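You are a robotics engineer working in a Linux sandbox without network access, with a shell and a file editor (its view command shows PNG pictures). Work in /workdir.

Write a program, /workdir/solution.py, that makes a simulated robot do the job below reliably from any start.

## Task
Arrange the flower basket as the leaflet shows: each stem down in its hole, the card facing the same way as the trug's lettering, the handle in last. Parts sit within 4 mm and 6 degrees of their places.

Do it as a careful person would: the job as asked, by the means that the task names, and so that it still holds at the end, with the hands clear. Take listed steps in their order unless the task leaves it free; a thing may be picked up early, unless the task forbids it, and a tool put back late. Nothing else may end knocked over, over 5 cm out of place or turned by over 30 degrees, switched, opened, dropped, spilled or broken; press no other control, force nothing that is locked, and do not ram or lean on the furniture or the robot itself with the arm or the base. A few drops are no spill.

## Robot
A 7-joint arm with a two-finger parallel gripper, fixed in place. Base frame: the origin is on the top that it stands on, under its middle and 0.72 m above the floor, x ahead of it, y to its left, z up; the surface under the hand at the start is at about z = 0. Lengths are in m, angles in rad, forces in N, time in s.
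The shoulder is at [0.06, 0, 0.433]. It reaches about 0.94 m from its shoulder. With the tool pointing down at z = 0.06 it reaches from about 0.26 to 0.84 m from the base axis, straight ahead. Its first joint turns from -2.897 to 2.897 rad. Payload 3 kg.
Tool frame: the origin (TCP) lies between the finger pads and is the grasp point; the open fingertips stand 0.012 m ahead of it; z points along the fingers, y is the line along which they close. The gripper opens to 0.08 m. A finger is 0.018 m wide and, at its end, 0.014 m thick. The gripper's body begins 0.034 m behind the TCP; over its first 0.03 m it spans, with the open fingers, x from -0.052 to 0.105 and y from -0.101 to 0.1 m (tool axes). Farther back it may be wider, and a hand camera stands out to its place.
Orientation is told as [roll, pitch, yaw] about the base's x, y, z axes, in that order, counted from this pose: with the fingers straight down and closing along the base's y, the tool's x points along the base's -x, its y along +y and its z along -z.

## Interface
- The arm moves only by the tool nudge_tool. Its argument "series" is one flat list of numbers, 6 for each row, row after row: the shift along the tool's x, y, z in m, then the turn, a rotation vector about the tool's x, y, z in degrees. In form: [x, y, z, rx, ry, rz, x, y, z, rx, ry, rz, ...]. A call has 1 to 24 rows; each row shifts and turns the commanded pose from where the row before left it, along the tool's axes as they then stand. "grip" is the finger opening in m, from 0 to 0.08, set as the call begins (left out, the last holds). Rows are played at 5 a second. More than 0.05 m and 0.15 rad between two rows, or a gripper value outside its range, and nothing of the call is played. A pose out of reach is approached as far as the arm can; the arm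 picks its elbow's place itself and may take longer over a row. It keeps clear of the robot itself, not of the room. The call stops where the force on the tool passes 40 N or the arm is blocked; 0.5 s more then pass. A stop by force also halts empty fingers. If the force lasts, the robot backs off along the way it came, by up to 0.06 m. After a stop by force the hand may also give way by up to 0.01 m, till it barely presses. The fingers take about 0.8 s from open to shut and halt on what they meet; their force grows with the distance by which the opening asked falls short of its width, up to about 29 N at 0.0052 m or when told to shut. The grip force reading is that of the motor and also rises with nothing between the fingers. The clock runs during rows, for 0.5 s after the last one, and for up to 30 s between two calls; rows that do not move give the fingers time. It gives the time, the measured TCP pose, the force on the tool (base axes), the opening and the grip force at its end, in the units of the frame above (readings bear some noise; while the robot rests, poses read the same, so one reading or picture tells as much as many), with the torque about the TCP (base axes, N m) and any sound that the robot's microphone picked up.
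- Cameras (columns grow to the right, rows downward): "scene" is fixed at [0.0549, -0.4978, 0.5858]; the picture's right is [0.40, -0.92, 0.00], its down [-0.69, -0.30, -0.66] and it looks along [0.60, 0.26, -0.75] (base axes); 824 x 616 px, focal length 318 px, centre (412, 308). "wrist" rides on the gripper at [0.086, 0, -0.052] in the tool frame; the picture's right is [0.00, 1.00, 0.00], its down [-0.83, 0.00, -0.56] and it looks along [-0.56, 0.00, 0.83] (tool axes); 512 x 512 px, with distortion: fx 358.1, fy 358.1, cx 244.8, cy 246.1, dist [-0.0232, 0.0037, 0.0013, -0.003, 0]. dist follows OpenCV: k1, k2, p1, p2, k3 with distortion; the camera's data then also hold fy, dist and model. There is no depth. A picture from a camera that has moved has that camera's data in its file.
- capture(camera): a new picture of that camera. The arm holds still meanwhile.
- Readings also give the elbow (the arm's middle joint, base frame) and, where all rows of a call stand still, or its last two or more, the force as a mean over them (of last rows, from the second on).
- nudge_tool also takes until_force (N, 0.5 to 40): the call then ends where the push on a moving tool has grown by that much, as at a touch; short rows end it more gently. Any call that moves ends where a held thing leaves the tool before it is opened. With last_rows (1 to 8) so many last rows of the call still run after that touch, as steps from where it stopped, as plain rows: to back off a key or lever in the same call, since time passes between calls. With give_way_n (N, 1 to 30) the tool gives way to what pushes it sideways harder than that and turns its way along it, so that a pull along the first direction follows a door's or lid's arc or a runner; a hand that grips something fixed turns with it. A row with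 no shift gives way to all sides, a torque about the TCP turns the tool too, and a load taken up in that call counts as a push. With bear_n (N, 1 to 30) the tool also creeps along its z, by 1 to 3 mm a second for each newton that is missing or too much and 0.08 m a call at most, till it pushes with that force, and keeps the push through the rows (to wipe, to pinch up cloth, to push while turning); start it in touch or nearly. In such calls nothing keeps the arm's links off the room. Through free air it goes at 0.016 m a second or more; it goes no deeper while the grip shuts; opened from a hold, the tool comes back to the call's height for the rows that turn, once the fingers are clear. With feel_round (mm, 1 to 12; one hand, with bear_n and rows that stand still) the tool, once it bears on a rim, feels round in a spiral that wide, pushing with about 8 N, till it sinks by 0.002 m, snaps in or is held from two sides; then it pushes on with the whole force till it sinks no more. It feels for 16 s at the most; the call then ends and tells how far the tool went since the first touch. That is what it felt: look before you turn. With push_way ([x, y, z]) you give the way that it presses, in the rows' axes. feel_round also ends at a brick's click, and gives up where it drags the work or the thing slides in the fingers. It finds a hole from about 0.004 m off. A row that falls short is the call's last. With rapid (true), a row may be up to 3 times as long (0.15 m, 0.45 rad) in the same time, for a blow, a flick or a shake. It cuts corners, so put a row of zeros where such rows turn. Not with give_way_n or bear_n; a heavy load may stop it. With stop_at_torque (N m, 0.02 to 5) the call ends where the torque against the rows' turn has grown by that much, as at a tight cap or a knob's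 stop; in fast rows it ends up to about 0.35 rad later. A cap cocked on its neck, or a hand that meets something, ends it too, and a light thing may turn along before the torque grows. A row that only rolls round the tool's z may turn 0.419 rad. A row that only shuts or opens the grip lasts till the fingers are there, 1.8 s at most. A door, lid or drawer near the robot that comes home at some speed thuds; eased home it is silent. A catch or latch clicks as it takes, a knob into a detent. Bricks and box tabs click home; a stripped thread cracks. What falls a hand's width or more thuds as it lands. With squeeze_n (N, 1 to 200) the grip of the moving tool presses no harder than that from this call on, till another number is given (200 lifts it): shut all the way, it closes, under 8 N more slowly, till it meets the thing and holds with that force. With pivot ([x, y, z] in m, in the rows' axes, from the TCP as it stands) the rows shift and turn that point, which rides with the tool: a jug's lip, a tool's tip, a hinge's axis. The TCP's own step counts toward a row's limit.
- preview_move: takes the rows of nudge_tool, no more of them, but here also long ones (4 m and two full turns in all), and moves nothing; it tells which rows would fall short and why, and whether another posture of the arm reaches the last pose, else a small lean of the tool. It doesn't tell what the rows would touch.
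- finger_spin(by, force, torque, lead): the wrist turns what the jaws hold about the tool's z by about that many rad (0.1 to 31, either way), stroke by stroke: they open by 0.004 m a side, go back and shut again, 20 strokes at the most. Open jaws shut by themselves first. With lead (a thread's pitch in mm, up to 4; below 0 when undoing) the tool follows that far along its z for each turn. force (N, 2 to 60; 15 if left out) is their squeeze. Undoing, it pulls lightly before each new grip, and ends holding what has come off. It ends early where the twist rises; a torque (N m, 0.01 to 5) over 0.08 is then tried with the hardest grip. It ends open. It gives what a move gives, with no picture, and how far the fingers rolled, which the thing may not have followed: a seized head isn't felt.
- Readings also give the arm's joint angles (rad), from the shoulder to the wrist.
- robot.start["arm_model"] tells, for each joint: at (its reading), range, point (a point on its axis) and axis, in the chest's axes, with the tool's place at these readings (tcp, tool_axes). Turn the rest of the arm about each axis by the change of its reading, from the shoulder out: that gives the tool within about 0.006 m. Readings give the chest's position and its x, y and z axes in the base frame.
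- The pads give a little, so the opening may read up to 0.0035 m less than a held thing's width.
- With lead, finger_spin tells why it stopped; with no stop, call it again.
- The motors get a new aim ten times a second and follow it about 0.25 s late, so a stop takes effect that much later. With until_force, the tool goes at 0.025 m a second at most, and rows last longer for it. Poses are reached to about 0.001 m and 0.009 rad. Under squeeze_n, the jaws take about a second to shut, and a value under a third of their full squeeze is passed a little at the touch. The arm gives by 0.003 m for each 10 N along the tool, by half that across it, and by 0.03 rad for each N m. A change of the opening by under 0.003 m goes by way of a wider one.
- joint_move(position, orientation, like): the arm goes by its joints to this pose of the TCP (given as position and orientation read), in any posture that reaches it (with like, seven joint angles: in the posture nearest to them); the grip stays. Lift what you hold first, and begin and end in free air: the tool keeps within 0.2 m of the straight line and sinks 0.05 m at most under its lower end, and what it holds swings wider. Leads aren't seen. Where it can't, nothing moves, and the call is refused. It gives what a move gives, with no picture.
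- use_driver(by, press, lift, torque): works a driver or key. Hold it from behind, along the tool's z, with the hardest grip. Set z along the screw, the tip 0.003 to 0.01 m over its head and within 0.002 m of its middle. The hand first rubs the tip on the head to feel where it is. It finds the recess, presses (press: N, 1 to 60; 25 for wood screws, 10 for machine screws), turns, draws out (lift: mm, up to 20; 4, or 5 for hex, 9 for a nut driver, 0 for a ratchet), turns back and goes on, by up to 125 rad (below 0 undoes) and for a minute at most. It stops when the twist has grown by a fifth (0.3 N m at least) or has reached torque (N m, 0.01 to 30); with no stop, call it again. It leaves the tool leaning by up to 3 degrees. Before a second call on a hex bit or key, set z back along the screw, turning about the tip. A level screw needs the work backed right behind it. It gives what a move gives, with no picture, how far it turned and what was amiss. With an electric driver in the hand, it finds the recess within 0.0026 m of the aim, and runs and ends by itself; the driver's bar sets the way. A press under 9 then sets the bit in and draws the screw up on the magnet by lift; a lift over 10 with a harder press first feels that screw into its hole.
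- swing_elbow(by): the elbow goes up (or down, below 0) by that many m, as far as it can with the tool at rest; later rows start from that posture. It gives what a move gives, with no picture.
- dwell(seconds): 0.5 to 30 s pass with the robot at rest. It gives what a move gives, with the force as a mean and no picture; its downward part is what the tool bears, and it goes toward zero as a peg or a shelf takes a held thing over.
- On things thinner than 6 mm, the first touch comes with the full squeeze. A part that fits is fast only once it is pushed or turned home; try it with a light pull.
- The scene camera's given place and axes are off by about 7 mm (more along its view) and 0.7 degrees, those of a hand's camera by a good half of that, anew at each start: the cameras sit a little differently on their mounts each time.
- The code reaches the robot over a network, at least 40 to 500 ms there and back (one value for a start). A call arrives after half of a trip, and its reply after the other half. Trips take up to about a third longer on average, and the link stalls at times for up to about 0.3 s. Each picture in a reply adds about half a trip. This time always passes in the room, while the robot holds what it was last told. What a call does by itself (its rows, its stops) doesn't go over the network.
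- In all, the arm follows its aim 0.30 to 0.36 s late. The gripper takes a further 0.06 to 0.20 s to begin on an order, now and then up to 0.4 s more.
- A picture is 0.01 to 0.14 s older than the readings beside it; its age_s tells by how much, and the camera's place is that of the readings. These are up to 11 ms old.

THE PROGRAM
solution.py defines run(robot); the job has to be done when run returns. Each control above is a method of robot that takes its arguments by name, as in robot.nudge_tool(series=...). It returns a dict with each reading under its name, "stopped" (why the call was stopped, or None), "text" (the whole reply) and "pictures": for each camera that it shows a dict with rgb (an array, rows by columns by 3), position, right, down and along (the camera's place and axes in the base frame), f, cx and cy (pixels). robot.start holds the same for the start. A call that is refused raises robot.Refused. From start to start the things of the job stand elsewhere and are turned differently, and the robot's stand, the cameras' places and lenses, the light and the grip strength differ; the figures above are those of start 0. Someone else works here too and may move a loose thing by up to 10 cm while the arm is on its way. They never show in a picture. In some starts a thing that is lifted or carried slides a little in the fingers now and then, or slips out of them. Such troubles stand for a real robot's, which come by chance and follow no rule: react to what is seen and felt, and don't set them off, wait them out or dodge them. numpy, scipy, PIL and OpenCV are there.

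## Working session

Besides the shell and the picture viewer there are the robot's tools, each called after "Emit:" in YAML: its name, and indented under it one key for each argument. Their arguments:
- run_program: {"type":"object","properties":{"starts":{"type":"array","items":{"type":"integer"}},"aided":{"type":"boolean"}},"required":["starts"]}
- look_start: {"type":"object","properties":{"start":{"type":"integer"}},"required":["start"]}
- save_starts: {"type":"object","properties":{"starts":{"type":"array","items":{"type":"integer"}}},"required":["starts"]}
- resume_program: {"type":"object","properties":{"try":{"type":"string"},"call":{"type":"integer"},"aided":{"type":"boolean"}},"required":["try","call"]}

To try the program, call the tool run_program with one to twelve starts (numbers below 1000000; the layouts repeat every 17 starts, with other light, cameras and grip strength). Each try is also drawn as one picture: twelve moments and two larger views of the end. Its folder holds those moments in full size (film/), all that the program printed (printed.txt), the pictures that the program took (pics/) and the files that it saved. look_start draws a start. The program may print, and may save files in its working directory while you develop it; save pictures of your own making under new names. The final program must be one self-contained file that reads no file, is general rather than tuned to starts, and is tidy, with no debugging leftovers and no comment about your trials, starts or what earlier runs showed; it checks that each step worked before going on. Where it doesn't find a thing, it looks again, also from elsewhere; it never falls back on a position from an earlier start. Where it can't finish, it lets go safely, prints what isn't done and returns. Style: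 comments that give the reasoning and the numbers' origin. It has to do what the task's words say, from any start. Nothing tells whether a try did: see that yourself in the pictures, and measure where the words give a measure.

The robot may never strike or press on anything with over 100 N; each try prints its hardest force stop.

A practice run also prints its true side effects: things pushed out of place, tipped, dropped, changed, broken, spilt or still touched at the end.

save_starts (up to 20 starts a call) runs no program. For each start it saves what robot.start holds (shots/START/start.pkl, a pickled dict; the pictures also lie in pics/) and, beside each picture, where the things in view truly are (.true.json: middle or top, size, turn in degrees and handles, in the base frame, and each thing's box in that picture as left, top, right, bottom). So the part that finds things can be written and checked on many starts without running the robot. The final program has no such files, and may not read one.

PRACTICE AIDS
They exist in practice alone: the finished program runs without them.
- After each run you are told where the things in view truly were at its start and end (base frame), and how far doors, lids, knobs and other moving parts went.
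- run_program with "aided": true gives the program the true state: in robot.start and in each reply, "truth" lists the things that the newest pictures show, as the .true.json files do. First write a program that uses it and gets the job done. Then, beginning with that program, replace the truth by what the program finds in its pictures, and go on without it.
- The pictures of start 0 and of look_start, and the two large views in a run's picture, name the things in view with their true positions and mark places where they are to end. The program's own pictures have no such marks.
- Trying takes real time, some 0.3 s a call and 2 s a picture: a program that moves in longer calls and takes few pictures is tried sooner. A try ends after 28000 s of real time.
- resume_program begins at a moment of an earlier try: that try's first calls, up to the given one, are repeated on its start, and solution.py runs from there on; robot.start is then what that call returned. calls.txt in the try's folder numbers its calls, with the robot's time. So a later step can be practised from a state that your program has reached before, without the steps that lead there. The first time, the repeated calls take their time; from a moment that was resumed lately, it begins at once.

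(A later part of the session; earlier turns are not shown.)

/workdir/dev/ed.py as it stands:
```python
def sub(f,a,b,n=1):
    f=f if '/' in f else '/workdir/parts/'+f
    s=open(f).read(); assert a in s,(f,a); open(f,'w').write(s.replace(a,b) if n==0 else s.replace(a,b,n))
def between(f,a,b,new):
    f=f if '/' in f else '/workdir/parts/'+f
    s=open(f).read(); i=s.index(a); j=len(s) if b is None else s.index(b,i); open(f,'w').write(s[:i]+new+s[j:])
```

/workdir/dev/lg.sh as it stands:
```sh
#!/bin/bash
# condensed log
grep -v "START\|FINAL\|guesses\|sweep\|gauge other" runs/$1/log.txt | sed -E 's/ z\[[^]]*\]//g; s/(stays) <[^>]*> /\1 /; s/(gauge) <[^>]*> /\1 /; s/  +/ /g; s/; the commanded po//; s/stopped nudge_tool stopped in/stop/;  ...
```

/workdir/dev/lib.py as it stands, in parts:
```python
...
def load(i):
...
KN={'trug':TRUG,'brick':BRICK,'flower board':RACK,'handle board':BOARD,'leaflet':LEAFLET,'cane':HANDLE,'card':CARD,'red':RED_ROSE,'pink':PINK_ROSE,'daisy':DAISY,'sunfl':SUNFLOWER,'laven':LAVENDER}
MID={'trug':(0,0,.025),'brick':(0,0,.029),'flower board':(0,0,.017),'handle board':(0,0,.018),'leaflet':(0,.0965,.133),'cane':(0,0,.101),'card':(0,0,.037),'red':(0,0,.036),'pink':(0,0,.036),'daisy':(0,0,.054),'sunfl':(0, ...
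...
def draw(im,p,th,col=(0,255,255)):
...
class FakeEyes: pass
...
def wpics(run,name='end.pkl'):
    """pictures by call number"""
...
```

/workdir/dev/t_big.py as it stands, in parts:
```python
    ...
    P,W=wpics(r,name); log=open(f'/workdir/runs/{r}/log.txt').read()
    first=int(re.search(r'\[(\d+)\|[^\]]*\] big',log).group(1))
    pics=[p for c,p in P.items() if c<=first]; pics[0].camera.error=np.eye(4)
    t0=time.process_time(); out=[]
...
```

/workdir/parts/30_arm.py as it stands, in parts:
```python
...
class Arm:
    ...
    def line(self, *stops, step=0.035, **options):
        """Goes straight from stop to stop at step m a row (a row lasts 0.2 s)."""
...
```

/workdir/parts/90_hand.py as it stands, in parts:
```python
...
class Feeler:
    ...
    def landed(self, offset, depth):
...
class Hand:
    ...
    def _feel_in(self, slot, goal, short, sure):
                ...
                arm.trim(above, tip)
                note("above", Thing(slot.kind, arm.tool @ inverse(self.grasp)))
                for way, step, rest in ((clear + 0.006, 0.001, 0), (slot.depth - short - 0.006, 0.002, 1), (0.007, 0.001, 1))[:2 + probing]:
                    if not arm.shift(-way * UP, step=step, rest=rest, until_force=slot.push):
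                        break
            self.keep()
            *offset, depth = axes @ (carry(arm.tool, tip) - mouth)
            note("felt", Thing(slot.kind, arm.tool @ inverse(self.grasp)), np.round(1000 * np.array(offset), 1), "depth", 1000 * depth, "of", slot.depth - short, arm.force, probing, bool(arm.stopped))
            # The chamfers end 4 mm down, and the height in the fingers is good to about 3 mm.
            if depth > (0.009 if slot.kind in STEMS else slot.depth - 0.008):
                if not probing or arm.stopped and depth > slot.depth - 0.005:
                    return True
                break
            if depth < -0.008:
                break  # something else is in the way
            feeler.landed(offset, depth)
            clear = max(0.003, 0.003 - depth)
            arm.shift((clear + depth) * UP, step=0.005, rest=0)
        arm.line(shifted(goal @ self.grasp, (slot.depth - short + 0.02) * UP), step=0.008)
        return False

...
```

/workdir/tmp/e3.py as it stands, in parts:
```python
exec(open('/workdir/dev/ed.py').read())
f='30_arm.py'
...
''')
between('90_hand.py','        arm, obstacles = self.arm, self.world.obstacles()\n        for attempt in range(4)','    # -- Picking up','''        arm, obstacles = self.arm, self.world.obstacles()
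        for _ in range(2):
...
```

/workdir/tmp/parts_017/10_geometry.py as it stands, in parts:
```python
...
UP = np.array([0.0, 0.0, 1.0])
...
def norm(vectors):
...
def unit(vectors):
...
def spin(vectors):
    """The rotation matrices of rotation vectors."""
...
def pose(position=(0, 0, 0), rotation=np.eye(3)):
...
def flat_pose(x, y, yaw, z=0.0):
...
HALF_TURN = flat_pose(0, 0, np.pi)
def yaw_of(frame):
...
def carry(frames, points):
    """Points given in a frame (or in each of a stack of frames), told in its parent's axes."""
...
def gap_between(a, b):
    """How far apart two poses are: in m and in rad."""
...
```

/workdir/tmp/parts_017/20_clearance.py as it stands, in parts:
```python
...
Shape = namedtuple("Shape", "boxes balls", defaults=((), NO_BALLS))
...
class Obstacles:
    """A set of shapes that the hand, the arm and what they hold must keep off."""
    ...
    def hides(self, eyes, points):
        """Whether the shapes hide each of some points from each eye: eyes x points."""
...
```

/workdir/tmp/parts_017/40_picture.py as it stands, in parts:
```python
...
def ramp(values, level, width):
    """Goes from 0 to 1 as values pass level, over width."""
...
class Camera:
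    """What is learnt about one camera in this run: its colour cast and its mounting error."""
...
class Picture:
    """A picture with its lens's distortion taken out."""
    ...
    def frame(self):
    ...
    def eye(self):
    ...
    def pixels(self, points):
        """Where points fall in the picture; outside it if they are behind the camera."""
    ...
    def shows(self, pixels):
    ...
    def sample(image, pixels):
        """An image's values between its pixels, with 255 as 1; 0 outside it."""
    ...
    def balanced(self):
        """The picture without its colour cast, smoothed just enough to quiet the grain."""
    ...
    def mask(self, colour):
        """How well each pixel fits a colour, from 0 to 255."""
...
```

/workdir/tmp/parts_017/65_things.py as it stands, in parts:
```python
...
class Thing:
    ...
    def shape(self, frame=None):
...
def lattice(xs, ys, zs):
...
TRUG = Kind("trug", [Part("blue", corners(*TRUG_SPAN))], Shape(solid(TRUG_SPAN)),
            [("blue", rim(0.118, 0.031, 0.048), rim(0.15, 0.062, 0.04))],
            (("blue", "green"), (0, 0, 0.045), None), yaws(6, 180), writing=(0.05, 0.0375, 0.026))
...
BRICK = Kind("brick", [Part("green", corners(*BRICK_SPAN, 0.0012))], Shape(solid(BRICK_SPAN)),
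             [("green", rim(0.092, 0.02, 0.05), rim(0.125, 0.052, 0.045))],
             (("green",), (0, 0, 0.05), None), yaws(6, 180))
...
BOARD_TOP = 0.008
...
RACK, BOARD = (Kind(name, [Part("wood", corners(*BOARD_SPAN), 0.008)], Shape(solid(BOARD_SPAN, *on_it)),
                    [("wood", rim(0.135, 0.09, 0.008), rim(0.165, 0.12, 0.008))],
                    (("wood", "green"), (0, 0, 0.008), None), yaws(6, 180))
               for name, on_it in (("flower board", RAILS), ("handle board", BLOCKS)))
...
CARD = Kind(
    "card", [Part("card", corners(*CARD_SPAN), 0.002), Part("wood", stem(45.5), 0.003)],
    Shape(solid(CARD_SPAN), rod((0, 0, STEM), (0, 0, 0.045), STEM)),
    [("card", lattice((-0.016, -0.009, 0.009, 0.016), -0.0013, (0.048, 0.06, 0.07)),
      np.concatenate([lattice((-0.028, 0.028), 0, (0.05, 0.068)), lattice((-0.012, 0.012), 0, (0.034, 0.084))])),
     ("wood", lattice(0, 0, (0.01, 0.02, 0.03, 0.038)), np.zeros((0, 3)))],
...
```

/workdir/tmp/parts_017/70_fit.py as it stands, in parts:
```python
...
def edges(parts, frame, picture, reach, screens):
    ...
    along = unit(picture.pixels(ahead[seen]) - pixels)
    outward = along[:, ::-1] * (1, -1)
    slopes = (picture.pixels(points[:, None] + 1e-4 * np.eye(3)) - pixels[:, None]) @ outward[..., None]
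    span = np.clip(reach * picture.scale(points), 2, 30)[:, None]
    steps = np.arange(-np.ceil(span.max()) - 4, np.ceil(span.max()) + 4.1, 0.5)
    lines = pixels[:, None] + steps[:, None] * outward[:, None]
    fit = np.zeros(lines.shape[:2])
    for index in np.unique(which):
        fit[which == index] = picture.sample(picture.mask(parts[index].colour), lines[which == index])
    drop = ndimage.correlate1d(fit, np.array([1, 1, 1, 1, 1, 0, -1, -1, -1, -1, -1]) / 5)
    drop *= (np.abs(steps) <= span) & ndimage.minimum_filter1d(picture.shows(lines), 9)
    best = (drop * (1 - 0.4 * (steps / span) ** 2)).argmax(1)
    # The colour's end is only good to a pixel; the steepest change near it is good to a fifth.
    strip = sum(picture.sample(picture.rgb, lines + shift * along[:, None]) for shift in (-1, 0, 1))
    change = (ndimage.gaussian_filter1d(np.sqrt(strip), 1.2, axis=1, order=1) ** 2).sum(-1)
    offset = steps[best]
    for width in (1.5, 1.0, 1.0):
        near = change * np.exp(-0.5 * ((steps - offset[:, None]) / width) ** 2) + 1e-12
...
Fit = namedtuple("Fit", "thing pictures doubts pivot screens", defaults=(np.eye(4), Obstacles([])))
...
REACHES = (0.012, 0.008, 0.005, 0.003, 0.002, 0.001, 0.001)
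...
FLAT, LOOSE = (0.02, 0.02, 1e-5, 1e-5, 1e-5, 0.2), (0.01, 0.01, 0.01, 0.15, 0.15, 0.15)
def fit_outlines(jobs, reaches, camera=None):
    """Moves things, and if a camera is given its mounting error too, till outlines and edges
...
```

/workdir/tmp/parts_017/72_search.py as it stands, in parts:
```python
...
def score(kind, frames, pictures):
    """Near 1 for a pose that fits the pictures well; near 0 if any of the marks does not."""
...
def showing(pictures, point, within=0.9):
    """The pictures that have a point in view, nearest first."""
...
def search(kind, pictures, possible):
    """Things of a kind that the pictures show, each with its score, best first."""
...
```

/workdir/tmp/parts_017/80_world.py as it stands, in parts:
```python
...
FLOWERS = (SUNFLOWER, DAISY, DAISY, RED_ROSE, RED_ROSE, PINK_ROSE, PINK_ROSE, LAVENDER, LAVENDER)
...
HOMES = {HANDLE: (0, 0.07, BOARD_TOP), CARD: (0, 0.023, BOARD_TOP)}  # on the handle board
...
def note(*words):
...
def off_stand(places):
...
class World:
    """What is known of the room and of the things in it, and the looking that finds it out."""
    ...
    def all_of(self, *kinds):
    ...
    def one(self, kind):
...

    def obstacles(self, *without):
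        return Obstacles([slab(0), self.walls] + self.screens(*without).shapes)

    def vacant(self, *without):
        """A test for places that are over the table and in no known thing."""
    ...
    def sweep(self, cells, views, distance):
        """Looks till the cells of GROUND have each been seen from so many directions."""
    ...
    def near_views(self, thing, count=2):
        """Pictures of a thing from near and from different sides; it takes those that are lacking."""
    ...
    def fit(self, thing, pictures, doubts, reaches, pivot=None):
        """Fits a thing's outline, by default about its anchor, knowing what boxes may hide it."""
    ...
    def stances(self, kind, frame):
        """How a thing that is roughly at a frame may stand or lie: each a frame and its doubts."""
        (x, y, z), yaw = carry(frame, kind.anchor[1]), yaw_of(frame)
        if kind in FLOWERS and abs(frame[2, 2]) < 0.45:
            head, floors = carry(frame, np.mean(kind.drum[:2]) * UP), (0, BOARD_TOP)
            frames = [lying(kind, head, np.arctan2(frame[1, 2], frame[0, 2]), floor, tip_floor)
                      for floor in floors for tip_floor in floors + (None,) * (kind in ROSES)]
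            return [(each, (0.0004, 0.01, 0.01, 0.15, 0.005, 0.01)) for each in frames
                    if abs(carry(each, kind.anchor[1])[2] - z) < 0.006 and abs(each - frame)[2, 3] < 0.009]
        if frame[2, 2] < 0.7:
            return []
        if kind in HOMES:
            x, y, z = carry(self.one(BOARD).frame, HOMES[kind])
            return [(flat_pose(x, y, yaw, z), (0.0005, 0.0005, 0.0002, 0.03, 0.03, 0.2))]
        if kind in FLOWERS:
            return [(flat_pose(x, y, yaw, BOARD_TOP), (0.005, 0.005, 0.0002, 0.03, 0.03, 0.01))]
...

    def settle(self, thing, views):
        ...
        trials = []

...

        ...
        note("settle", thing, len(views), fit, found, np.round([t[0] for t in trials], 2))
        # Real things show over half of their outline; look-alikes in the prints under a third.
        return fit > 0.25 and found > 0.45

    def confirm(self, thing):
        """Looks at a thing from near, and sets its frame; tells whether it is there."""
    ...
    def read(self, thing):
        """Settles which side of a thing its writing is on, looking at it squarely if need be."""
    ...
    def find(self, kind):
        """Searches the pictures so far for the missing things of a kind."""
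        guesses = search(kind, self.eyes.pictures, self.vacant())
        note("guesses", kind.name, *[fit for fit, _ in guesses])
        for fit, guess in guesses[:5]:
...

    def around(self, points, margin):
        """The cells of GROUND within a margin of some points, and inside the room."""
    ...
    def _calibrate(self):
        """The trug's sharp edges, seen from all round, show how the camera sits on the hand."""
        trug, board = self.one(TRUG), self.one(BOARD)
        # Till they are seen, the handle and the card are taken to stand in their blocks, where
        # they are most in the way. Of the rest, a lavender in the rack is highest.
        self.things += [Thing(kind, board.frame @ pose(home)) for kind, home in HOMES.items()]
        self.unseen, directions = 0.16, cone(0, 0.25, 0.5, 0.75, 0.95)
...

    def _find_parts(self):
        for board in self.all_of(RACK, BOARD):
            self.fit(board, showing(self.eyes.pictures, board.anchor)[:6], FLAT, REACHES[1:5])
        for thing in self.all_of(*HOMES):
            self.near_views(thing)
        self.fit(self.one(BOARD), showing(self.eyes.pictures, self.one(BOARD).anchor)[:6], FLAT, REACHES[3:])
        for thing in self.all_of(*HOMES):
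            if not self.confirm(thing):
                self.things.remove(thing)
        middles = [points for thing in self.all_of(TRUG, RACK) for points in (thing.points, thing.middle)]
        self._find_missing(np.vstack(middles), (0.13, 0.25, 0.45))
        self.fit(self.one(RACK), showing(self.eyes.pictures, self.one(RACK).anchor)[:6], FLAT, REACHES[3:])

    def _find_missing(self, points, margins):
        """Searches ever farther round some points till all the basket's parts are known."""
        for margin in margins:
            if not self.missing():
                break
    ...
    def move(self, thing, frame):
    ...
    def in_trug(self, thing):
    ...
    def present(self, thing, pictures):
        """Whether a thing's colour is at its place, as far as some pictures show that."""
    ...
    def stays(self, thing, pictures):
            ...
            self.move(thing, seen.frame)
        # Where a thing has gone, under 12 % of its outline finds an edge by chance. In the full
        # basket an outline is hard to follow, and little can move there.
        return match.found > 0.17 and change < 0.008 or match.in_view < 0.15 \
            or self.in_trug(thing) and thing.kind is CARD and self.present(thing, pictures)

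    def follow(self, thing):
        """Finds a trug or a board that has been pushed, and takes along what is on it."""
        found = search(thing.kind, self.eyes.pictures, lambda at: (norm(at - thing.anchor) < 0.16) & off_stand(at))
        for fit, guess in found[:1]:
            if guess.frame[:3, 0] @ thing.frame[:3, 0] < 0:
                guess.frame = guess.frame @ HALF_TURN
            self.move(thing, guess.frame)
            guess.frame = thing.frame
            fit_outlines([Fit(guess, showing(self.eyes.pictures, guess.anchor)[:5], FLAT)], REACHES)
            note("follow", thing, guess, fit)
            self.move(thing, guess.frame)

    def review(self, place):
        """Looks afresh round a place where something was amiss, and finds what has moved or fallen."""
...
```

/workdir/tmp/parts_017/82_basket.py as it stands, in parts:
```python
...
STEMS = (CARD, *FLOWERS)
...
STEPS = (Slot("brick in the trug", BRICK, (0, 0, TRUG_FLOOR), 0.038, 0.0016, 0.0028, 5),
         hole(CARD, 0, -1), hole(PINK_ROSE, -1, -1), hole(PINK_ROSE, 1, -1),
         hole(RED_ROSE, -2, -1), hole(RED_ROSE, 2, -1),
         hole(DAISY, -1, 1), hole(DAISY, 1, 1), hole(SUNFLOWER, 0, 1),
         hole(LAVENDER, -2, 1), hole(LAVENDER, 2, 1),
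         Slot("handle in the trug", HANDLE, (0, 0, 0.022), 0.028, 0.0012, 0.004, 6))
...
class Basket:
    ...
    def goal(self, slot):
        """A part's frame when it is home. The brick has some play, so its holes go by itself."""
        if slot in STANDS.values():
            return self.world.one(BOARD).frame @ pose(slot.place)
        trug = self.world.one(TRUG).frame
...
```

```bash
cd /workdir; export OMP_NUM_THREADS=1; cat > tmp/c1.py <<'E'
exec(open('/workdir/dev/lib.py').read())
out=[]
for d in sorted(glob.glob('/workdir/runs/01[1-7]*/world.pkl')):
    run=d.split('/')[-2]
    try: P,W=wpics(run,'world.pkl')
    except Exception as e: print(run,e); continue
    t=[t for t in W['truth'] if 'card' in t['name']]
    if not t: print(run,'no truth'); continue
    t=t[0]; B=[x for x in W['things'] if x.kind is BOARD]
    if not B or t['tilt']>5: print(run,'odd'); continue
    h=carry(B[0].frame,HOMES[CARD]); th=Thing(CARD,flat_pose(*t['centre'][:2],np.radians(t['yaw']),BOARD_TOP))
    L=[p for c,p in P.items() if p.shows(p.pixels(th.points)).all() and norm(p.eye-th.anchor)<0.42]
    for p in L:
        j=dict(rgb=p.rgb,given=p.given,lens=p.lens,focal=p.focal,clear=p.clear,call=p.call)
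    out.append(dict(run=run,truth=t,home=B[0].frame,things=[(x.kind.name,x.frame) for x in W['things']],walls=W['walls'],error=W['error'],balance=W['balance'],pics=[dict(rgb=p.rgb,given=p.given,lens=p.lens,focal=p.focal,clear=p.clear,call=p.call) for p in L]))
    print(run,len(L),end='; ')
pickle.dump(out,open('/workdir/tmp/cards.pkl','wb'))
E
python3 -W ignore tmp/c1.py; cat > tmp/c2.py <<'E'
exec(open('/workdir/dev/lib.py').read())
def cards():
    for r in pickle.load(open('/workdir/tmp/cards.pkl','rb')):
        cam=Camera(); cam.error=r['error']; cam.balance=r['balance']; P=[]
        for j in r['pics']:
            p=Picture.__new__(Picture); p.__dict__.update(j); p.camera=cam; p.masks={}; P.append(p)
        t=r['truth']; yield r,P,Thing(CARD,flat_pose(*t['centre'][:2],np.radians(t['yaw']),BOARD_TOP))
if __name__=='__main__' and 'c2' in sys.argv[0]:
  rows=[]
  for r,P,th in cards():
    for p in P:
        f=unit(p.eye-th.anchor)@th.frame[:3,1]
        if abs(f)<0.25: continue
        hsv=cv2.cvtColor(p.balanced(),cv2.COLOR_RGB2HSV)
        a=p.pixels(carry(th.frame,lattice(np.linspace(-0.015,0.015,7),-0.0013,(0.05,0.06,0.068)))).round().astype(int)
        b=p.pixels(carry(th.frame,np.concatenate([lattice((-0.03,0.03),0,(0.05,0.06,0.07)),lattice((-0.015,0.015),0,(0.034,0.088))]))).round().astype(int).clip(0,511)
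        A=np.median(hsv[a[:,1],a[:,0]],0); B=hsv[b[:,1],b[:,0]]; w=(B[:,1]>0.18)&(abs(B[:,0]-28)<14)
        B=np.median(B[w],0) if w.sum()>3 else np.full(3,np.nan)
        m=p.mask('card')/255
        rows.append((*A,*B,m[a[:,1],a[:,0]].mean(),m[b[:,1],b[:,0]].mean(),f))
  R=np.array(rows); print(len(R))
  im=np.full((500,1000,3),255,np.uint8)
  for x in R:
    if np.isfinite(x[3]):
        c=(0,160,0) if x[6]-x[7]>0.5 else (0,0,255)
        cv2.circle(im,(int(x[4]*700),int(499-x[1]*700)),3,c,-1); cv2.circle(im,(500+int(x[2]/x[5]*200),int(499-x[1]/x[4]*400)),3,c,-1)
  for v in np.arange(0,0.71,0.1): cv2.line(im,(int(v*700),0),(int(v*700),499),(200,200,200)); cv2.line(im,(0,int(499-v*700)),(499,int(499-v*700)),(200,200,200))
  for v in np.arange(0,2.6,0.25): cv2.line(im,(500+int(v*200),0),(500+int(v*200),499),(200,200,200)); cv2.line(im,(500,int(499-v*400)),(999,int(499-v*400)),(200,200,200))
  cv2.imwrite('tmp/v1.png',im)
E
python3 -W ignore tmp/c2.py
```

```text
011_start0 4; 011_start1 4; 011_start10 6; 011_start12 4; 011_start2 5; 011_start3 7; 011_start4 4; 011_start5 5; 011_start6 3; 011_start7 6; 011_start8 6; 011_start9 6; 014_start17 5; 014_start21 8; 014_start23 6; 014_start24 5; 014_start25 8; 014_start26 7; 014_start27 6; 014_start28 8; 014_start35 6; 015_start19 8; 015_start20 8; 015_start22 7; 017_start36 8; 017_start37 7; 017_start38 6; 017_start39 9; 017_start40 9; 017_start41 8; 017_start42 8; 017_start43 7; 017_start48 8; 017_start49 7; 017_start50 7; 185
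```

View /workdir/tmp/v1.png

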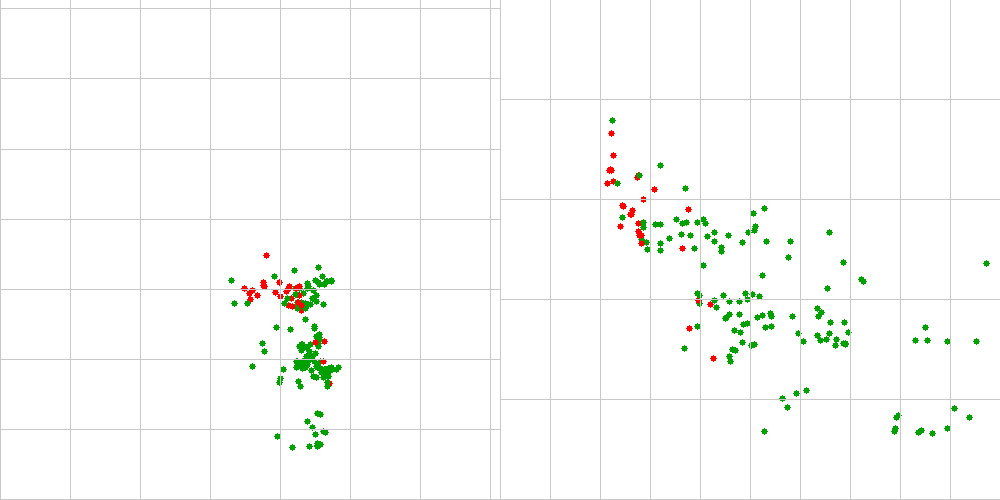

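```bash
cd /workdir; export OMP_NUM_THREADS=1; cat > tmp/c3.py <<'E'
exec(open('/workdir/tmp/c2.py').read())
rows=[]
for r,P,th in cards():
    board=Thing(BOARD,r['home']); scr=Obstacles([Shape(board.shape().boxes)])
    res=[]
    near=sorted([p for p in P if norm(p.eye-th.anchor)<0.36],key=lambda p:p.call)
    sets=[near[i:i+2] for i in range(max(len(near)-1,1))]
    for V in sets:
        o=[]
        for dx,dyaw in ((0,0),(0.055,0),(0,0.8)):
            c=Thing(CARD,board.frame@pose(np.add(HOMES[CARD],(dx,0,0)),spin(dyaw*UP)))
            m,=fit_outlines([Fit(c,V,(0.0005,0.0005,0.0002,0.03,0.03,0.2),np.eye(4),scr)],REACHES[2:])
            if not o: o+=[m.found,1000*norm((c.anchor-th.anchor)[:2]),(np.degrees(yaw_of(c.frame)-yaw_of(th.frame))+90)%180-90,np.degrees(np.arccos(c.frame[2,2])),score(CARD,c.frame,V)]
            else: o+=[m.found]
        res.append(o)
    res=np.array(res); rows.append(res)
    if '-v' in sys.argv: print(r['run'],res[:,0].round(2),res[:,2].round(1))
R=np.concatenate(rows); print(len(R))
for n,i in (('found',0),('pos',1),('yaw',2),('tilt',3),('score',4),('null',5),('turned',6)): print(n,np.percentile(np.abs(R[:,i]),(0,2,10,50,90,98,100)).round(2))
E
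python3 -W ignore tmp/c3.py; cp -r parts tmp/parts_c4; python3 - <<'E'
exec(open('/workdir/dev/ed.py').read())
sub('70_fit.py','''        fit[which == index] = picture.sample(picture.mask(parts[index].colour), lines[which == index])
''','''        own = which == index
        fit[own] = picture.sample(picture.mask(parts[index].colour), lines[own])
        if parts[index].colour == "card":
            # In the shade it is hardly paler than the board, so it is also told by being of one
            # shade all round, and unlike what is behind it. Grain changes a shade by about 5 %.
            shades = np.log(picture.sample(picture.rgb, lines[own]) + 0.02)
            like_face = ramp(-norm(shades - np.median(shades[:, :4], (0, 1))), -0.15, 0.1)
            fit[own] = np.maximum(fit[own], like_face) * ramp(norm(shades - shades[:, -4:].mean(1)[:, None]), 0.15, 0.1)
''')
E
python3 -W ignore tmp/c3.py
```

```text
187
found [0.   0.13 0.58 0.83 0.91 0.94 0.96]
pos [ 0.05  0.25  0.57  1.18  2.04 19.8  20.32]
yaw [ 0.    0.01  0.06  0.39  1.51  9.98 22.78]
tilt [0.   0.11 0.32 0.69 0.96 1.37 1.78]
score [0.14 0.16 0.53 0.86 0.95 0.96 0.97]
null [0.   0.   0.   0.   0.02 0.04 0.06]
turned [0.   0.01 0.03 0.06 0.22 0.77 0.94]
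187
found [0.06 0.18 0.67 0.83 0.91 0.94 0.96]
pos [ 0.05  0.25  0.56  1.19  1.96 19.9  20.49]
yaw [ 0.    0.    0.06  0.37  1.51  6.23 22.35]
tilt [0.09 0.15 0.31 0.67 1.   1.36 1.78]
score [0.14 0.19 0.53 0.86 0.95 0.96 0.97]
null [0.   0.01 0.02 0.08 0.19 0.29 0.33]
turned [0.05 0.06 0.08 0.16 0.25 0.36 0.94]
```

```bash
cd /workdir; export OMP_NUM_THREADS=1; python3 -W ignore tmp/c3.py -v | awk '{f=0; for(i=2;i<=NF;i++){v=$i; gsub(/[\[\]]/,"",v); if(v!="" && v+0<0.6 && v+0>=0 && seen<1) f=1; if($i ~ /\]/) seen++}; seen=0; if(f) print}' | cut -c1-150
```

```text
011_start12 [0.59 0.77] [0.2 0.3]
014_start27 [0.8  0.92 0.76 0.65 0.55] [-0.4 -0.2  0.2  0.4  0.3]
017_start38 [0.16 0.19 0.07 0.12 0.06] [ 2.  22.4 11.4 11.  10.7]
017_start40 [0.62 0.64 0.68 0.69 0.7  0.61 0.7  0.5 ] [-2.6 -3.8  0.3  0.4  1.2 -3.7 -0.   0.6]
017_start42 [0.9  0.86 0.83 0.5  0.54 0.91 0.8 ] [0.6 0.8 0.7 0.6 0.4 0.3 0.6]
found [0.06 0.18 0.67 0.83 0.91 0.94 0.96]
pos [ 0.05  0.25  0.56  1.19  1.96 19.9  20.49]
yaw [ 0.    0.    0.06  0.37  1.51  6.23 22.35]
tilt [0.09 0.15 0.31 0.67 1.   1.36 1.78]
score [0.14 0.19 0.53 0.86 0.95 0.96 0.97]
null [0.   0.01 0.02 0.08 0.19 0.29 0.33]
turned [0.05 0.06 0.08 0.16 0.25 0.36 0.94]
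```

```bash
cd /workdir; export OMP_NUM_THREADS=1; dev/lg.sh 017_start38 200 | head -12; grep START runs/017_start38/log.txt | head -8| cut -c1-140; cat > tmp/v1.py <<'E'
exec(open('/workdir/tmp/c2.py').read())
rows=[]
for r,P,th in cards():
    if r['run'] not in('017_start38',): continue
    board=Thing(BOARD,r['home']); c=Thing(CARD,board.frame@pose(HOMES[CARD])); print(r['truth'],c.middle)
    ims=[]
    for p in P[:4]:
        im=bgr(p).copy(); draw(im,p,board); draw(im,p,c,(0,0,255)); ims.append(cv2.resize(im,(400,400),interpolation=cv2.INTER_AREA))
    cv2.imwrite('tmp/v1.png',np.hstack(ims))
E
python3 -W ignore tmp/v1.py
```

```text
[5|12|2] POSTURE off [-0.16 0. 0.17 0. -0.01 -0. -0. ]
[24|52|6] big <trug [ 0.542 -0.075 0.025] err[-11.7 15.5 0. ] dtilt0 dyaw180.0> 0.791 0.642
[24|52|6] big <flower board [0.315 0.116 0.017] err[-4.9 1.1 0. ] dtilt0 dyaw-180.0> <flower board [ 0.735 -0.358 0.017] FALSE? dtilt0 dyaw-153.7> 0.833 0.629 0.571 0.372
[24|52|7] big <leaflet [0.638 0.168 0.133] err[-4.5 7.4 0. ] dtilt0 dyaw0.1> 0.65
[41|86|10] calibrated <trug [ 0.553 -0.09 0.025] err[-0.5 0.3 0. ] dtilt0 dyaw180.0> 0.985 [-0.0014 0.0008 0.0069] [-0.0022 0.003 0.0006]
[51|106|14] settle <handle [ 0.762 -0.309 0.109] err[-0.7 7.1 -0.1] dtilt3 dyaw1.1> 2 0.62 0.435 [0.26 0.06 0.13]
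[54|110|15] settle <card [ 0.744 -0.352 0.045] err[3.5 5.3 0.4] dtilt16 dyaw-7.7> 2 0.708 0.6 [-0.19 0.39 0.14 -0.1 -0.08]
[64|130|17] POSTURE off [-0.18 -0. 0.18 -0. 0.01 0.01 -0.01]
[67|133|20] settle <brick [ 0.703 -0.426 0.037] err[-0.5 -0. 0. ] dtilt0 dyaw-179.7> 2 0.869 0.96 [0.86 0.86 0.25 0.91 0.5 0.25 0.91 0.5 ]
[67|133|21] settle <handle [ 0.762 -0.317 0.109] err[-1.1 -0.6 0. ] dtilt0 dyaw180.0> 2 0.684 0.706 [0.54 0.12 0.13]
[70|143|24] settle <sunflower [ 0.372 -0.168 0.015] err[-0.1 -0.7 0.1] dtilt-0> 2 0.753 0.744 [ 0.63 0.61 -0.01 0.67 0.39 0.67]
[74|154|26] settle <daisy [0.376 0.254 0.012] err[-0.1 0.3 -0. ] dtilt0> 2 0.668 0.854 [0.66 0.66 0.11 0.77 0.52 0.76 0.53]
[89|193|39] START <trug [ 0.553 -0.09   0.025] z[ 0. -0.  1.] err[-0.5  0.3  0. ] dtilt0 dyaw-0.0>
[89|193|39] START <flower board [0.32  0.115 0.017] z[-0. -0.  1.] err[ 0.1  0.2 -0. ] dtilt0 dyaw0.1>
[89|193|39] START <handle board [ 0.739 -0.359  0.018] z[ 0. -0.  1.] err[ 9.8 17.6  0. ] dtilt0 dyaw10.0>
[89|193|39] START <leaflet [0.638 0.168 0.133] z[-0.  0.  1.] err[-4.5  7.4  0. ] dtilt0 dyaw0.1>
[89|193|39] START <card [ 0.744 -0.352  0.045] z[-0.15 -0.27  0.95] err[3.5 5.3 0.4] dtilt16 dyaw-7.7>
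[89|193|39] START <brick [ 0.703 -0.426  0.037] z[-0.  0.  1.] err[-0.5 -0.   0. ] dtilt0 dyaw-179.7>
[89|193|39] START <handle [ 0.762 -0.317  0.109] z[0. 0. 1.] err[-1.1 -0.6  0. ] dtilt0 dyaw180.0>
[89|193|39] START <sunflower [ 0.372 -0.168  0.015] z[0.96 0.21 0.19] err[-0.1 -0.7  0.1] dtilt-0>
{'name': 'greeting card pick', 'centre': [0.74, -0.357, 0.045], 'size': [0.04, 0.005, 0.074], 'yaw': -29.0, 'tilt': 2, 'foot_top_z': [0.008, 0.082]} [ 0.7459 -0.3389  0.0452]
```

View /workdir/tmp/v1.png

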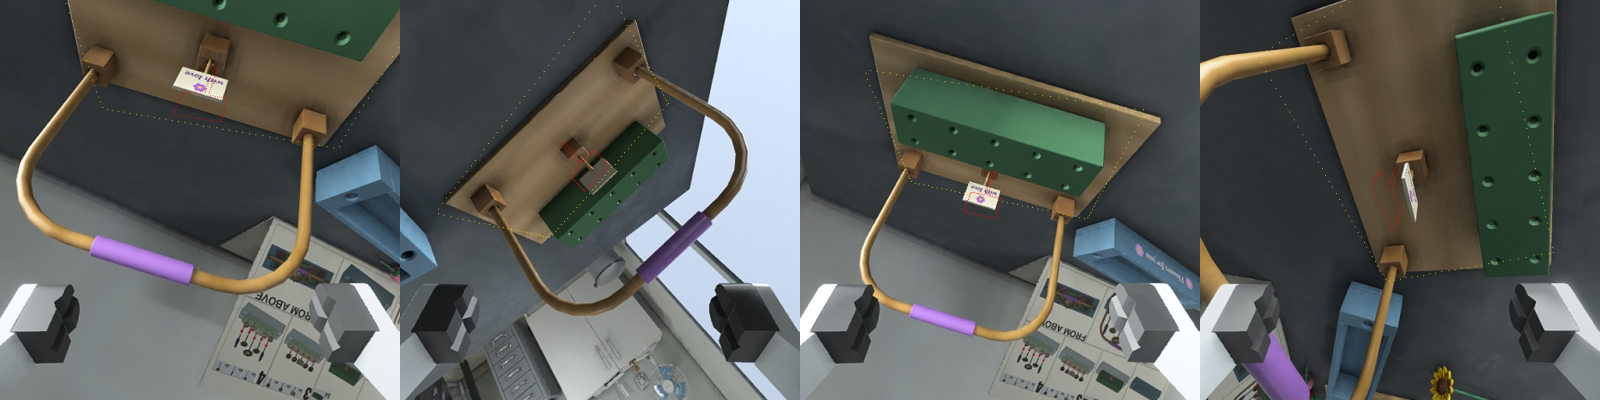

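```bash
cd /workdir; python3 - <<'E'
import re,glob
rows=[]
for f in sorted(glob.glob('runs/01[3-7]*/log.txt')):
    for l in open(f):
        m=re.search(r'felt <([a-z ]+) \[.*depth ([-\d.e]+) of ([\d.e-]+) \[(.*?)\] (True|False) (True|False)',l)
        if m and float(m[2])>8: rows.append((f.split('/')[1],m[1],float(m[2]),1000*float(m[3]),m[5],m[6],m[4],re.search(r'err\[.*?\]|FALSE',l)))
print(len(rows))
for r in rows:
    if r[5]=='True' and r[2]<r[3]-1.5 or r[4]=='True': print(r[:7],r[7] and r[7][0])
E
grep -h "present <card" runs/01[4-7]*/log.txt | awk '{print $NF}' | sort -n | tr '\n' ' '; echo; grep -h "stays <card" runs/01[4-7]*/log.txt | grep -E "0.07[789] *\]|0.08 *\]" | awk '{print $(NF-2)}' | sort -n | tr '\n' ' '
```

```text
57
('015_start5', 'handle', 21.7, 28.0, 'False', 'True', ' 1.4  0.8 -0.1') err[-0.9  1.9  4.3]
('017_start38', 'card', 21.4, 28.0, 'False', 'True', '-0.2 -0.8  0.3') err[ 5.2  3.5 -1.4]
('017_start38', 'pink rose', 26.4, 28.0, 'False', 'True', '0.5 0.1 1. ') err[-0.4  1.8  1.6]
('017_start38', 'daisy', 21.3, 28.0, 'True', 'True', ' 0.  -0.4  0.5') err[-10.1   2.5  -0.3]
('017_start42', 'red rose', 27.7, 28.0, 'True', 'True', ' 0.1 -0.4  0.7') err[0.6 0.4 0.3]
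('017_start42', 'sunflower', 27.7, 28.0, 'True', 'True', '-0.1  0.2  1.2') err[0.4 0.9 0.3]
('017_start48', 'brick', 32.7, 38.0, 'False', 'True', ' 1.  -0.4 -0.3') err[-1.2  1.9  1.3]
('017_start49', 'brick', 34.1, 38.0, 'False', 'True', ' 0.5 -0.8  1. ') err[-0.6  0.8  3.9]
('017_start50', 'pink rose', 28.1, 28.0, 'True', 'True', '0.1 0.6 1.2') err[ 0.5 -0.8 -0.1]
('017_start50', 'daisy', 26.3, 28.0, 'True', 'True', '-0.1 -1.   1.7') err[-0.   0.3  1.7]
('017_start50', 'sunflower', 26.9, 28.0, 'True', 'True', ' 0.  -0.7  1.9') err[0.2 0.9 1.1]
('017_start50', 'lavender', 27.1, 28.0, 'True', 'True', ' 0.  -1.3  1.1') err[ 0.4 -1.   1.4]
('017_start50', 'lavender', 28.2, 28.0, 'True', 'True', '0.3 0.4 0.7') err[0.4 1.4 0.3]
0.00479 0.0608 0.112 0.131 0.161 0.178 0.318 0.413 0.6 0.647 
0 0.0252 0.029 0.0569 0.0967 0.155 0.231 0.282 0.287 0.388 0.395 0.494 0.588 0.609 0.609 0.61 0.621 0.635 0.642 0.658 0.669 0.681 0.682 0.683 0.694 0.701 0.707 0.707 0.726 0.728 0.745 0.753 0.763 0.787 0.787 0.794 0.81 0.812 0.813 0.853 0.861 0.885 0.903 0.903 0.928 1 
```

```bash
cd /workdir; export OMP_NUM_THREADS=1; cat > tmp/c4.py <<'E'
exec(open('/workdir/dev/lib.py').read())
T,N=[],[]
for d in sorted(glob.glob('/workdir/runs/01[4-7]*/end.pkl')):
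    run=d.split('/')[-2]
    try: P,W=wpics(run)
    except Exception as e: continue
    tr=[t for t in W['things'] if t.kind is TRUG]
    if not tr: continue
    tr=tr[0]; goal=tr.frame@pose(STEPS[1].place); o=[]
    for c,p in P.items():
        th=Thing(CARD,goal)
        if norm(p.eye-th.anchor)>0.38 or not p.shows(p.pixels(th.points)).all(): continue
        t=[t for t in p.truth if 'card' in t['name']]; b=[t for t in p.truth if 'brick' in t['name']]
        if not t or not b or abs(b[0]['centre'][2]-0.041)>0.002 or norm(np.subtract(b[0]['centre'],tr.middle)[:2])>0.004: continue
        e=norm(carry(goal,(0,0,0.037))-t[0]['centre'])
        if 0.004<e<0.06: continue
        # what else is in the basket by then
        shapes=[tr.shape(),Thing(BRICK,tr.frame@pose(STEPS[0].place)).shape()]; n=0
        for s in STEPS[2:]:
            x=Thing(s.kind,tr.frame@pose(s.place))
            if any(norm(carry(x.frame,MID[[k for k,v in KN.items() if v is s.kind][0]])-u['centre'])<0.008 for u in p.truth): shapes.append(x.shape()); n+=1
        scr=Obstacles(shapes)
        m,=fit_outlines([Fit(th,[p],(0.0005,0.0005,0.0005,0.02,0.02,0.05),np.eye(4),scr)],REACHES[2:])
        pts=carry(goal,CARD.marks[0][1]); px=p.pixels(pts); px=px[~scr.hides(p.eye[None],pts)[0]]
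        pr=p.sample(p.mask('card'),px).mean() if len(px)>5 else np.nan
        (T if e<0.005 else N).append((m.found,m.in_view,pr,n,abs(unit(p.eye-th.anchor)@goal[:3,1]),(np.degrees(yaw_of(th.frame))-t[0]['yaw']+180)%360-180))
pickle.dump((T,N),open('tmp/c4.pkl','wb'))
for n,R in(('true',np.array(T)),('null',np.array(N))):
    R=R[R[:,1]>0.15]; print(n,len(R))
    for nm,i in(('found',0),('present',2),('yaw',5)): print('  ',nm,np.nanpercentile(np.abs(R[:,i]),(0,2,5,10,50,90,95,98,100)).round(2))
R=np.array(T); R=R[R[:,1]>0.15]; print(R[np.argsort(R[:,0])[:12]].round(2))
E
timeout 550 python3 -W ignore tmp/c4.py
```

```text
true 170
   found [0.   0.08 0.15 0.26 0.68 0.9  0.97 0.99 1.  ]
   present [0.   0.   0.   0.   0.52 1.   1.   1.   1.  ]
   yaw [0.01 0.08 0.14 0.18 0.7  1.63 2.01 2.39 3.74]
null 71
   found [0.   0.   0.   0.   0.06 0.28 0.32 0.35 0.43]
   present [0.   0.   0.   0.   0.   0.01 0.11 0.26 0.41]
   yaw [  0.1    0.32   0.94   2.75  20.68 115.93 146.59 177.72 178.01]
[[ 0.    0.78  0.    8.    0.35  0.54]
 [ 0.02  0.82  0.    6.    0.53 -0.49]
 [ 0.03  0.8   0.    9.    0.45  1.24]
 [ 0.07  0.77  0.    7.    0.4  -0.25]
 [ 0.09  0.66  0.26  7.    0.59 -0.44]
 [ 0.13  0.69  0.02 10.    0.4   1.12]
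 [ 0.13  0.63  0.9   4.    0.41 -0.43]
 [ 0.13  0.6   0.69  8.    0.17  0.26]
 [ 0.15  0.51   nan  3.    0.2  -0.46]
 [ 0.16  0.72  0.24  9.    0.15  0.55]
 [ 0.16  0.62  0.22  6.    0.59  1.27]
 [ 0.17  0.56  0.68  5.    0.19 -1.36]]
```

```bash
cd /workdir; export OMP_NUM_THREADS=1; python3 - <<'E'
import pickle,numpy as np
T,N=pickle.load(open('tmp/c4.pkl','rb')); R=np.array(T); R=R[(R[:,3]==0)&(R[:,1]>0.15)]; print(np.sort(R[:,0]).round(2))
exec(open('/workdir/dev/ed.py').read())
f='80_world.py'
sub(f,'''        # Where a thing has gone, under 12 % of its outline finds an edge by chance. In the full
        # basket an outline is hard to follow, and little can move there.
        return match.found > 0.17 and change < 0.008 or match.in_view < 0.15 \\
            or self.in_trug(thing) and thing.kind is CARD and self.present(thing, pictures)
''','''        # Among flowers the card's outline is hard to follow, and it has little room to move.
        if thing.kind is CARD and self.in_trug(thing) and any(map(self.in_trug, self.all_of(*FLOWERS))):
            return match.found > 0.17 or match.in_view < 0.15 or self.present(thing, pictures)
        # Where a thing has gone, up to 12 % of its outline finds an edge by chance; of the card's a third.
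        return match.found > (0.35 if thing.kind is CARD else 0.17) and change < 0.008 or match.in_view < 0.15
''')
between(f,'    def follow(self, thing):','    def review(','''    def follow(self, thing):
        """Finds a trug or a board anew near its place, and takes along what is on it."""
        found = search(thing.kind, self.eyes.pictures, lambda at: (norm(at - thing.anchor) < 0.16) & off_stand(at))
        guesses = [Thing(thing.kind, thing.frame)] + [guess for _, guess in found[:2]]
        views = showing(self.eyes.pictures, thing.anchor)[:6]
        fits = [fit_outlines([Fit(guess, views, FLAT)], REACHES)[0].found for guess in guesses]
        frame = guesses[np.argmax(fits)].frame
        note("follow", thing, *guesses, *fits)
        self.move(thing, frame if frame[:3, 0] @ thing.frame[:3, 0] > 0 else frame @ HALF_TURN)

''')
between(f,'    def _find_parts(self):','    def _find_missing(','''    def _find_parts(self):
        """From afar a board may be 2 cm off, so each is found again once it has been seen from near."""
        rack, board = self.one(RACK), self.one(BOARD)
        for each in rack, board:
            self.follow(each)
        for thing in self.all_of(*HOMES):
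            self.near_views(thing)
        self.follow(board)
        for thing in self.all_of(*HOMES):
            if not self.confirm(thing):
                self.things.remove(thing)
        middles = np.vstack([points for thing in self.all_of(TRUG, RACK) for points in (thing.points, thing.middle)])
        self.sweep(self.around(middles, 0.13), 2, 0.36)
        self.follow(rack)
        self._find_missing(middles, (0.13, 0.25, 0.45))

''')
sub(f,'''        # Real things show over half of their outline; look-alikes in the prints under a third.
        return fit > 0.25 and found > 0.45
''','''        # Real things show over half of their outline; look-alikes in the prints under a third.
        return found > 0.45 and (fit > 0.25 or kind in HOMES and gap_between(thing.frame, self.home(kind))[0] < 0.003)
''')
sub(f,'''            x, y, z = carry(self.one(BOARD).frame, HOMES[kind])
''','''            x, y, z = self.home(kind)[:3, 3]
''')
sub(f,'''    def obstacles(self, *without):''','''    def home(self, kind):
        """The frame of the handle or the card in its blocks."""
        return self.one(BOARD).frame @ pose(HOMES[kind])

    def obstacles(self, *without):''')
sub(f,'''        guesses = search(kind, self.eyes.pictures, self.vacant())
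''','''        guesses = [(1, Thing(kind, self.home(kind)))] if kind in HOMES else []
        guesses += search(kind, self.eyes.pictures, self.vacant())
''')
sub(f,'''        trug, board = self.one(TRUG), self.one(BOARD)
''','''        trug = self.one(TRUG)
''')
sub(f,"[Thing(kind, board.frame @ pose(home)) for kind, home in HOMES.items()]","[Thing(kind, self.home(kind)) for kind in HOMES]")
sub('82_basket.py',"return self.world.one(BOARD).frame @ pose(slot.place)","return self.world.home(slot.kind)")
between('90_hand.py','            # The chamfers end 4 mm down','            feeler.landed(','''            # The height in the fingers is good to about 3 mm. A stem that misses the brick may land
            # on the trug's rim, 8 mm short of a hole's depth.
            if depth > slot.depth - short - (0.005 if slot.kind in STEMS else 0.008) and (arm.stopped or not probing):
                return True
            if not -0.008 < depth < (0.009 if slot.kind in STEMS else slot.depth):
                break  # it is not on a chamfer: something else is in the way, or nothing at all
''')
E
cat > tmp/f1.py <<'E'
exec(open('/workdir/dev/lib.py').read())
import re
for d in sorted(glob.glob('/workdir/runs/01[4-7]*/world.pkl')):
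    run=d.split('/')[-2]; L=open(d.replace('world.pkl','log.txt')).read()
    c1=int(re.search(r'\[(\d+)\|[^\n]*calibrated',L)[1]); c2=int(re.search(r'\[(\d+)\|[^\n]*settle',L)[1])
    P,W=wpics(run,'world.pkl'); w=World(None,FakeEyes()); out=[]
    for kind,c in ((BOARD,c1),(BOARD,c2),(RACK,c1),(RACK,999)):
        w.eyes.pictures=[p for k,p in P.items() if k<=c]; b=[t for t in W['things'] if t.kind is kind][0]; b=Thing(kind,b.frame@flat_pose(0.01,-0.012,0.1)); w.things=[b]
        t0=time.process_time(); w.follow(b); t=[t for t in W['truth'] if t['name'].startswith(kind.name) or kind.name in t['name']]
        t=min([t for t in W['truth'] if 'board' in t['name']],key=lambda t:norm((b.anchor-t['centre'])[:2]))
        out.append('%4.1f/%4.1f'%(1000*norm((b.anchor-t['centre'])[:2]),(np.degrees(yaw_of(b.frame))-t['yaw']+90)%180-90))
    print(run,*out,'%.1fs'%(time.process_time()-t0),flush=True)
E
timeout 550 python3 -W ignore tmp/f1.py
```

```text
[0.29 0.46 0.48 0.5  0.63 0.64 0.65 0.68 0.74 0.76 0.77 0.78 0.82 0.82
 0.82 0.82 0.84 0.85 0.86 0.86 0.86 0.87 0.88 0.91 0.91 0.95 0.97 0.99]
014_start17  0.6/ 0.3  0.8/ 0.2  0.2/ 0.1  0.6/ 0.0 2.2s
014_start21  1.6/ 0.3  1.1/ 0.4  0.9/ 0.1  0.8/ 0.1 1.8s
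014_start23  1.1/ 0.2  0.8/ 0.4  0.6/-0.4  0.9/-0.5 1.8s
014_start24  1.0/-0.0  1.2/-0.0  0.6/-0.5  0.2/-0.5 1.9s
014_start25  1.2/ 0.1  1.1/ 0.1  0.7/-0.0  0.6/-0.1 2.0s
014_start26  0.5/ 0.3  0.1/ 0.3  0.6/-0.0  0.2/ 0.1 2.6s
014_start27  1.1/-0.4  0.6/-0.3  1.4/-0.1  0.4/ 0.0 1.5s
014_start28  0.5/-0.3  0.7/-0.4  0.5/ 0.1  0.3/ 0.1 1.6s
014_start35  0.2/ 0.3  0.6/ 0.3  1.3/ 0.0  0.7/-0.1 1.8s
015_start19  1.5/-0.1  0.6/-0.0  1.1/ 0.6  0.4/ 0.5 2.2s
015_start20  1.7/ 0.1  0.9/ 0.2  1.9/-0.2  1.3/-0.2 1.9s
015_start22  0.7/ 0.0  0.8/ 0.1  0.9/ 0.4  0.4/ 0.4 2.4s
017_start36  0.9/-0.1  0.2/-0.1  0.3/ 0.4  0.4/ 0.5 1.9s
017_start37  1.4/ 0.1  1.6/ 0.1  1.9/-0.3  1.2/-0.2 1.7s
017_start38  1.3/ 0.4  0.8/ 0.4  0.7/ 0.1  0.1/ 0.1 1.7s
017_start39  0.5/-0.1  0.7/-0.1  0.5/ 0.3  0.8/ 0.3 2.8s
017_start40  1.8/ 0.2  0.2/ 0.3  1.2/-0.5  1.1/-0.5 3.3s
017_start41  1.4/-0.0  1.3/ 0.1  0.6/-0.4  0.8/-0.6 2.4s
017_start42  0.4/ 0.1  0.2/ 0.2  0.2/ 0.0  0.5/ 0.1 2.4s
017_start43  0.3/ 0.1  0.1/ 0.1  0.3/-0.1  0.8/-0.1 1.9s
017_start48  0.8/-0.1  0.5/-0.1  1.1/ 0.0  0.5/ 0.1 2.4s
017_start49  1.4/ 0.3  1.1/ 0.2  1.3/ 0.0  0.3/ 0.0 1.6s
017_start50  0.4/-0.1  0.8/-0.0  0.7/-0.1  0.5/-0.2 2.2s
```

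```bash
cd /workdir; for r in 017_start49 017_start50 017_start42 017_start48 017_start38; do echo == $r; dev/lg.sh $r 170 | grep -A9 "LAY ANEW.*rim" | grep -v "stays\|present\|POSTURE" | head -34; done; cat dev/x_exp.py
```

```text
== 017_start49
[73|145|46] LAY ANEW <pink rose [0.38 0.425 0.015] err[0.3 0.8 0.2] dtilt-0> rim/w26/z59/o42R 2.23
[78|168|47] reached <pink rose [0.38 0.424 0.015] FALSE? dtilt13> [ 0.2 -0.3 0.2] [0.5 1. 0.7]
[80|173|47] no grip 0
[82|176|47] MISHAP the fingers did not get the pink rose
[91|190|50] settle <pink rose [0.389 0.377 0.01 ] err[-0.1 0.8 1.3] dtilt-1> 2 0.654 0.767 [0.53 0.46 0.21 0.65 0.47 0.65]
[91|190|79] PLAN brick in the trug 1.17 <brick [0.27 0.028 0.037] err[ 0.3 0.2 -0. ] dtilt0 dyaw-0.2> 12/w54/z54/o80
--
[167|406|147] LAY ANEW <pink rose [0.389 0.377 0.01 ] err[-0.1 0.8 1.3] dtilt-1> rim/w26/z59/o42R 3.25
[172|422|147] reached <pink rose [0.389 0.376 0.01 ] err[-0.2 0.5 1.3] dtilt-1> [ 0.5 -0.1 0.3] [-0.7 -0.4 -0.8]
[175|428|147] gripped 0.0213 0.026
[178|436|149] stop row 3: the held thing left the toolse is now the measured one [0.1, -0.9, 0.7]
[178|436|149] SOUND ['heard: thud']
[179|437|149] MISHAP the pink rose slipped out
== 017_start50
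[386|862|206] LAY ANEW <daisy [0.418 0.454 0.012] err[-0.1 0.3 0.2] dtilt0> rim/w13/z102/o30R 3.16
[392|877|206] reached <daisy [0.418 0.454 0.012] err[-0.3 0.1 0.2] dtilt0> [-0.1 0.7 0.2] [-0.3 -1. -0.6]
[394|880|206] gripped 0.0154 0.013
[395|882|206] stop row 3: the held thing left the toolse is now the measured one [0.2, -1.3, 3.4]
[398|886|206] MISHAP the daisy did not come free
--
[403|894|211] LAY ANEW <daisy [0.434 0.453 0.018] err[-0.2 1.2 6.7] dtilt-1> rim/w13/z102/o29R 2.4
[408|908|211] reached <daisy [0.432 0.453 0.018] err[-1.8 1.5 6.6] dtilt-1> [-0.6 -0.3 0.6] [ 0.2 -0.3 -1.3]
[410|914|211] gripped 0.0079 0.013
[411|915|211] stop row 5: the held thing left the toolse is now the measured one [0.0, -0.6, -0.1]
[412|916|211] MISHAP the daisy slipped out
== 017_start42
== 017_start48
== 017_start38
[145|334|76] LAY ANEW <pink rose [0.537 0.081 0.015] err[-0.7 0.4 -0.1] dtilt0> rim/w26/z59/o42R 2.29
[150|346|76] reached <pink rose [0.538 0.081 0.015] err[ 0. 0.1 -0. ] dtilt0> [-1.4 -0.3 -1. ] [-0.1 -0.6 -0.3]
[153|351|76] gripped 0.0209 0.026
[166|384|82] settle <pink rose [ 0.393 -0.344 0.015] err[-0.2 -0.9 -0.1] dtilt0> 2 0.553 0.732 [ 0.58 0.06 -0.02 0.57 0.61 0.56 0.62]
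[166|384|85] PLAN pink rose in hole 2 of the front row 0.851 <pink rose [ 0.393 -0.344 0.015] err[-0.2 -0.9 -0.1] dtilt0> 45/w30/z63/o46
[171|398|85] reached <pink rose [ 0.393 -0.344 0.015] err[-0.3 -0.7 -0. ] dtilt0> [ 0.8 -0.2 -0.4] [-0.1 -0.5 0.6]
[172|400|85] gripped 0.0139 0.03
[177|414|87] stem end -0.0006 -0.15 0.993

# experiment: rim holds
_run0=run
def run(robot):
    C=_pickle.loads(_CACHE).get(_key(robot.start)); k=C['k'] if C else -1; _S['cap']=330
    def b(job):
        variants=[(0.0195,4),(0.0150,4),(0.0195,8),(0.0150,8),(0.0170,6),(0.0150,14)]
        for n in range(8):
            depth,sq=variants[(n+k)%len(variants)]
            for rose in ROSES:
                HOLDS[rose]=[hold_at((0,0,0.063),0.018,0.018+spare,-8000*depth**2+35*(0.016-spare),roll=roll,depth=depth,rough=True)._replace(squeeze=sq) for roll in (90,-90) for spare in (0.016,0.008)]
            roses=[t for t in job.world.all_of(*ROSES) if not t.upright and t.frame[2,2]>-0.5]
            c={4:(0.538,0.081),7:(0.247,0.537)}.get(k)
            roses.sort(key=(lambda t:norm(t.anchor[:2]-c)) if c else job.laid.__getitem__)
            try:
                for th in roses:
                    pairs=grips(th,True); pairs=[(h,t) for h,t in pairs if h.opening<0.035]
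                    ob=job.world.obstacles(th)
                    shape=th.kind.shape; th.kind.shape=Shape(balls=shape.balls[(shape.balls[:,2]>0.055)|(norm(shape.balls[:,:2])<0.0005)&(shape.balls[:,3]<0.0025)])
                    found=next(picks(job.arm,th,pairs,ob),None); th.kind.shape=shape
                    if not found: continue
                    note('TRY',depth,sq,th,'tool z',found[1].stops[1][:3,2].round(2),'y',found[1].stops[1][:3,1].round(2))
                    job.laid[th]+=1
                    job.hand.pick(th,*found); note('LIFTED',job.arm.width,_vs(Thing(th.kind,job.arm.tool@inverse(job.hand.grasp))))
                    job.hand.put_down(*job.resting_places(th.kind)); note('OK',depth,sq)
                    break
            except Mishap as m:
                note('MISHAP',m,depth,sq)
                for p in m.places: job.world.review(p)
                job.empty_hand()
    Job.build=b
    _run0(robot)
```

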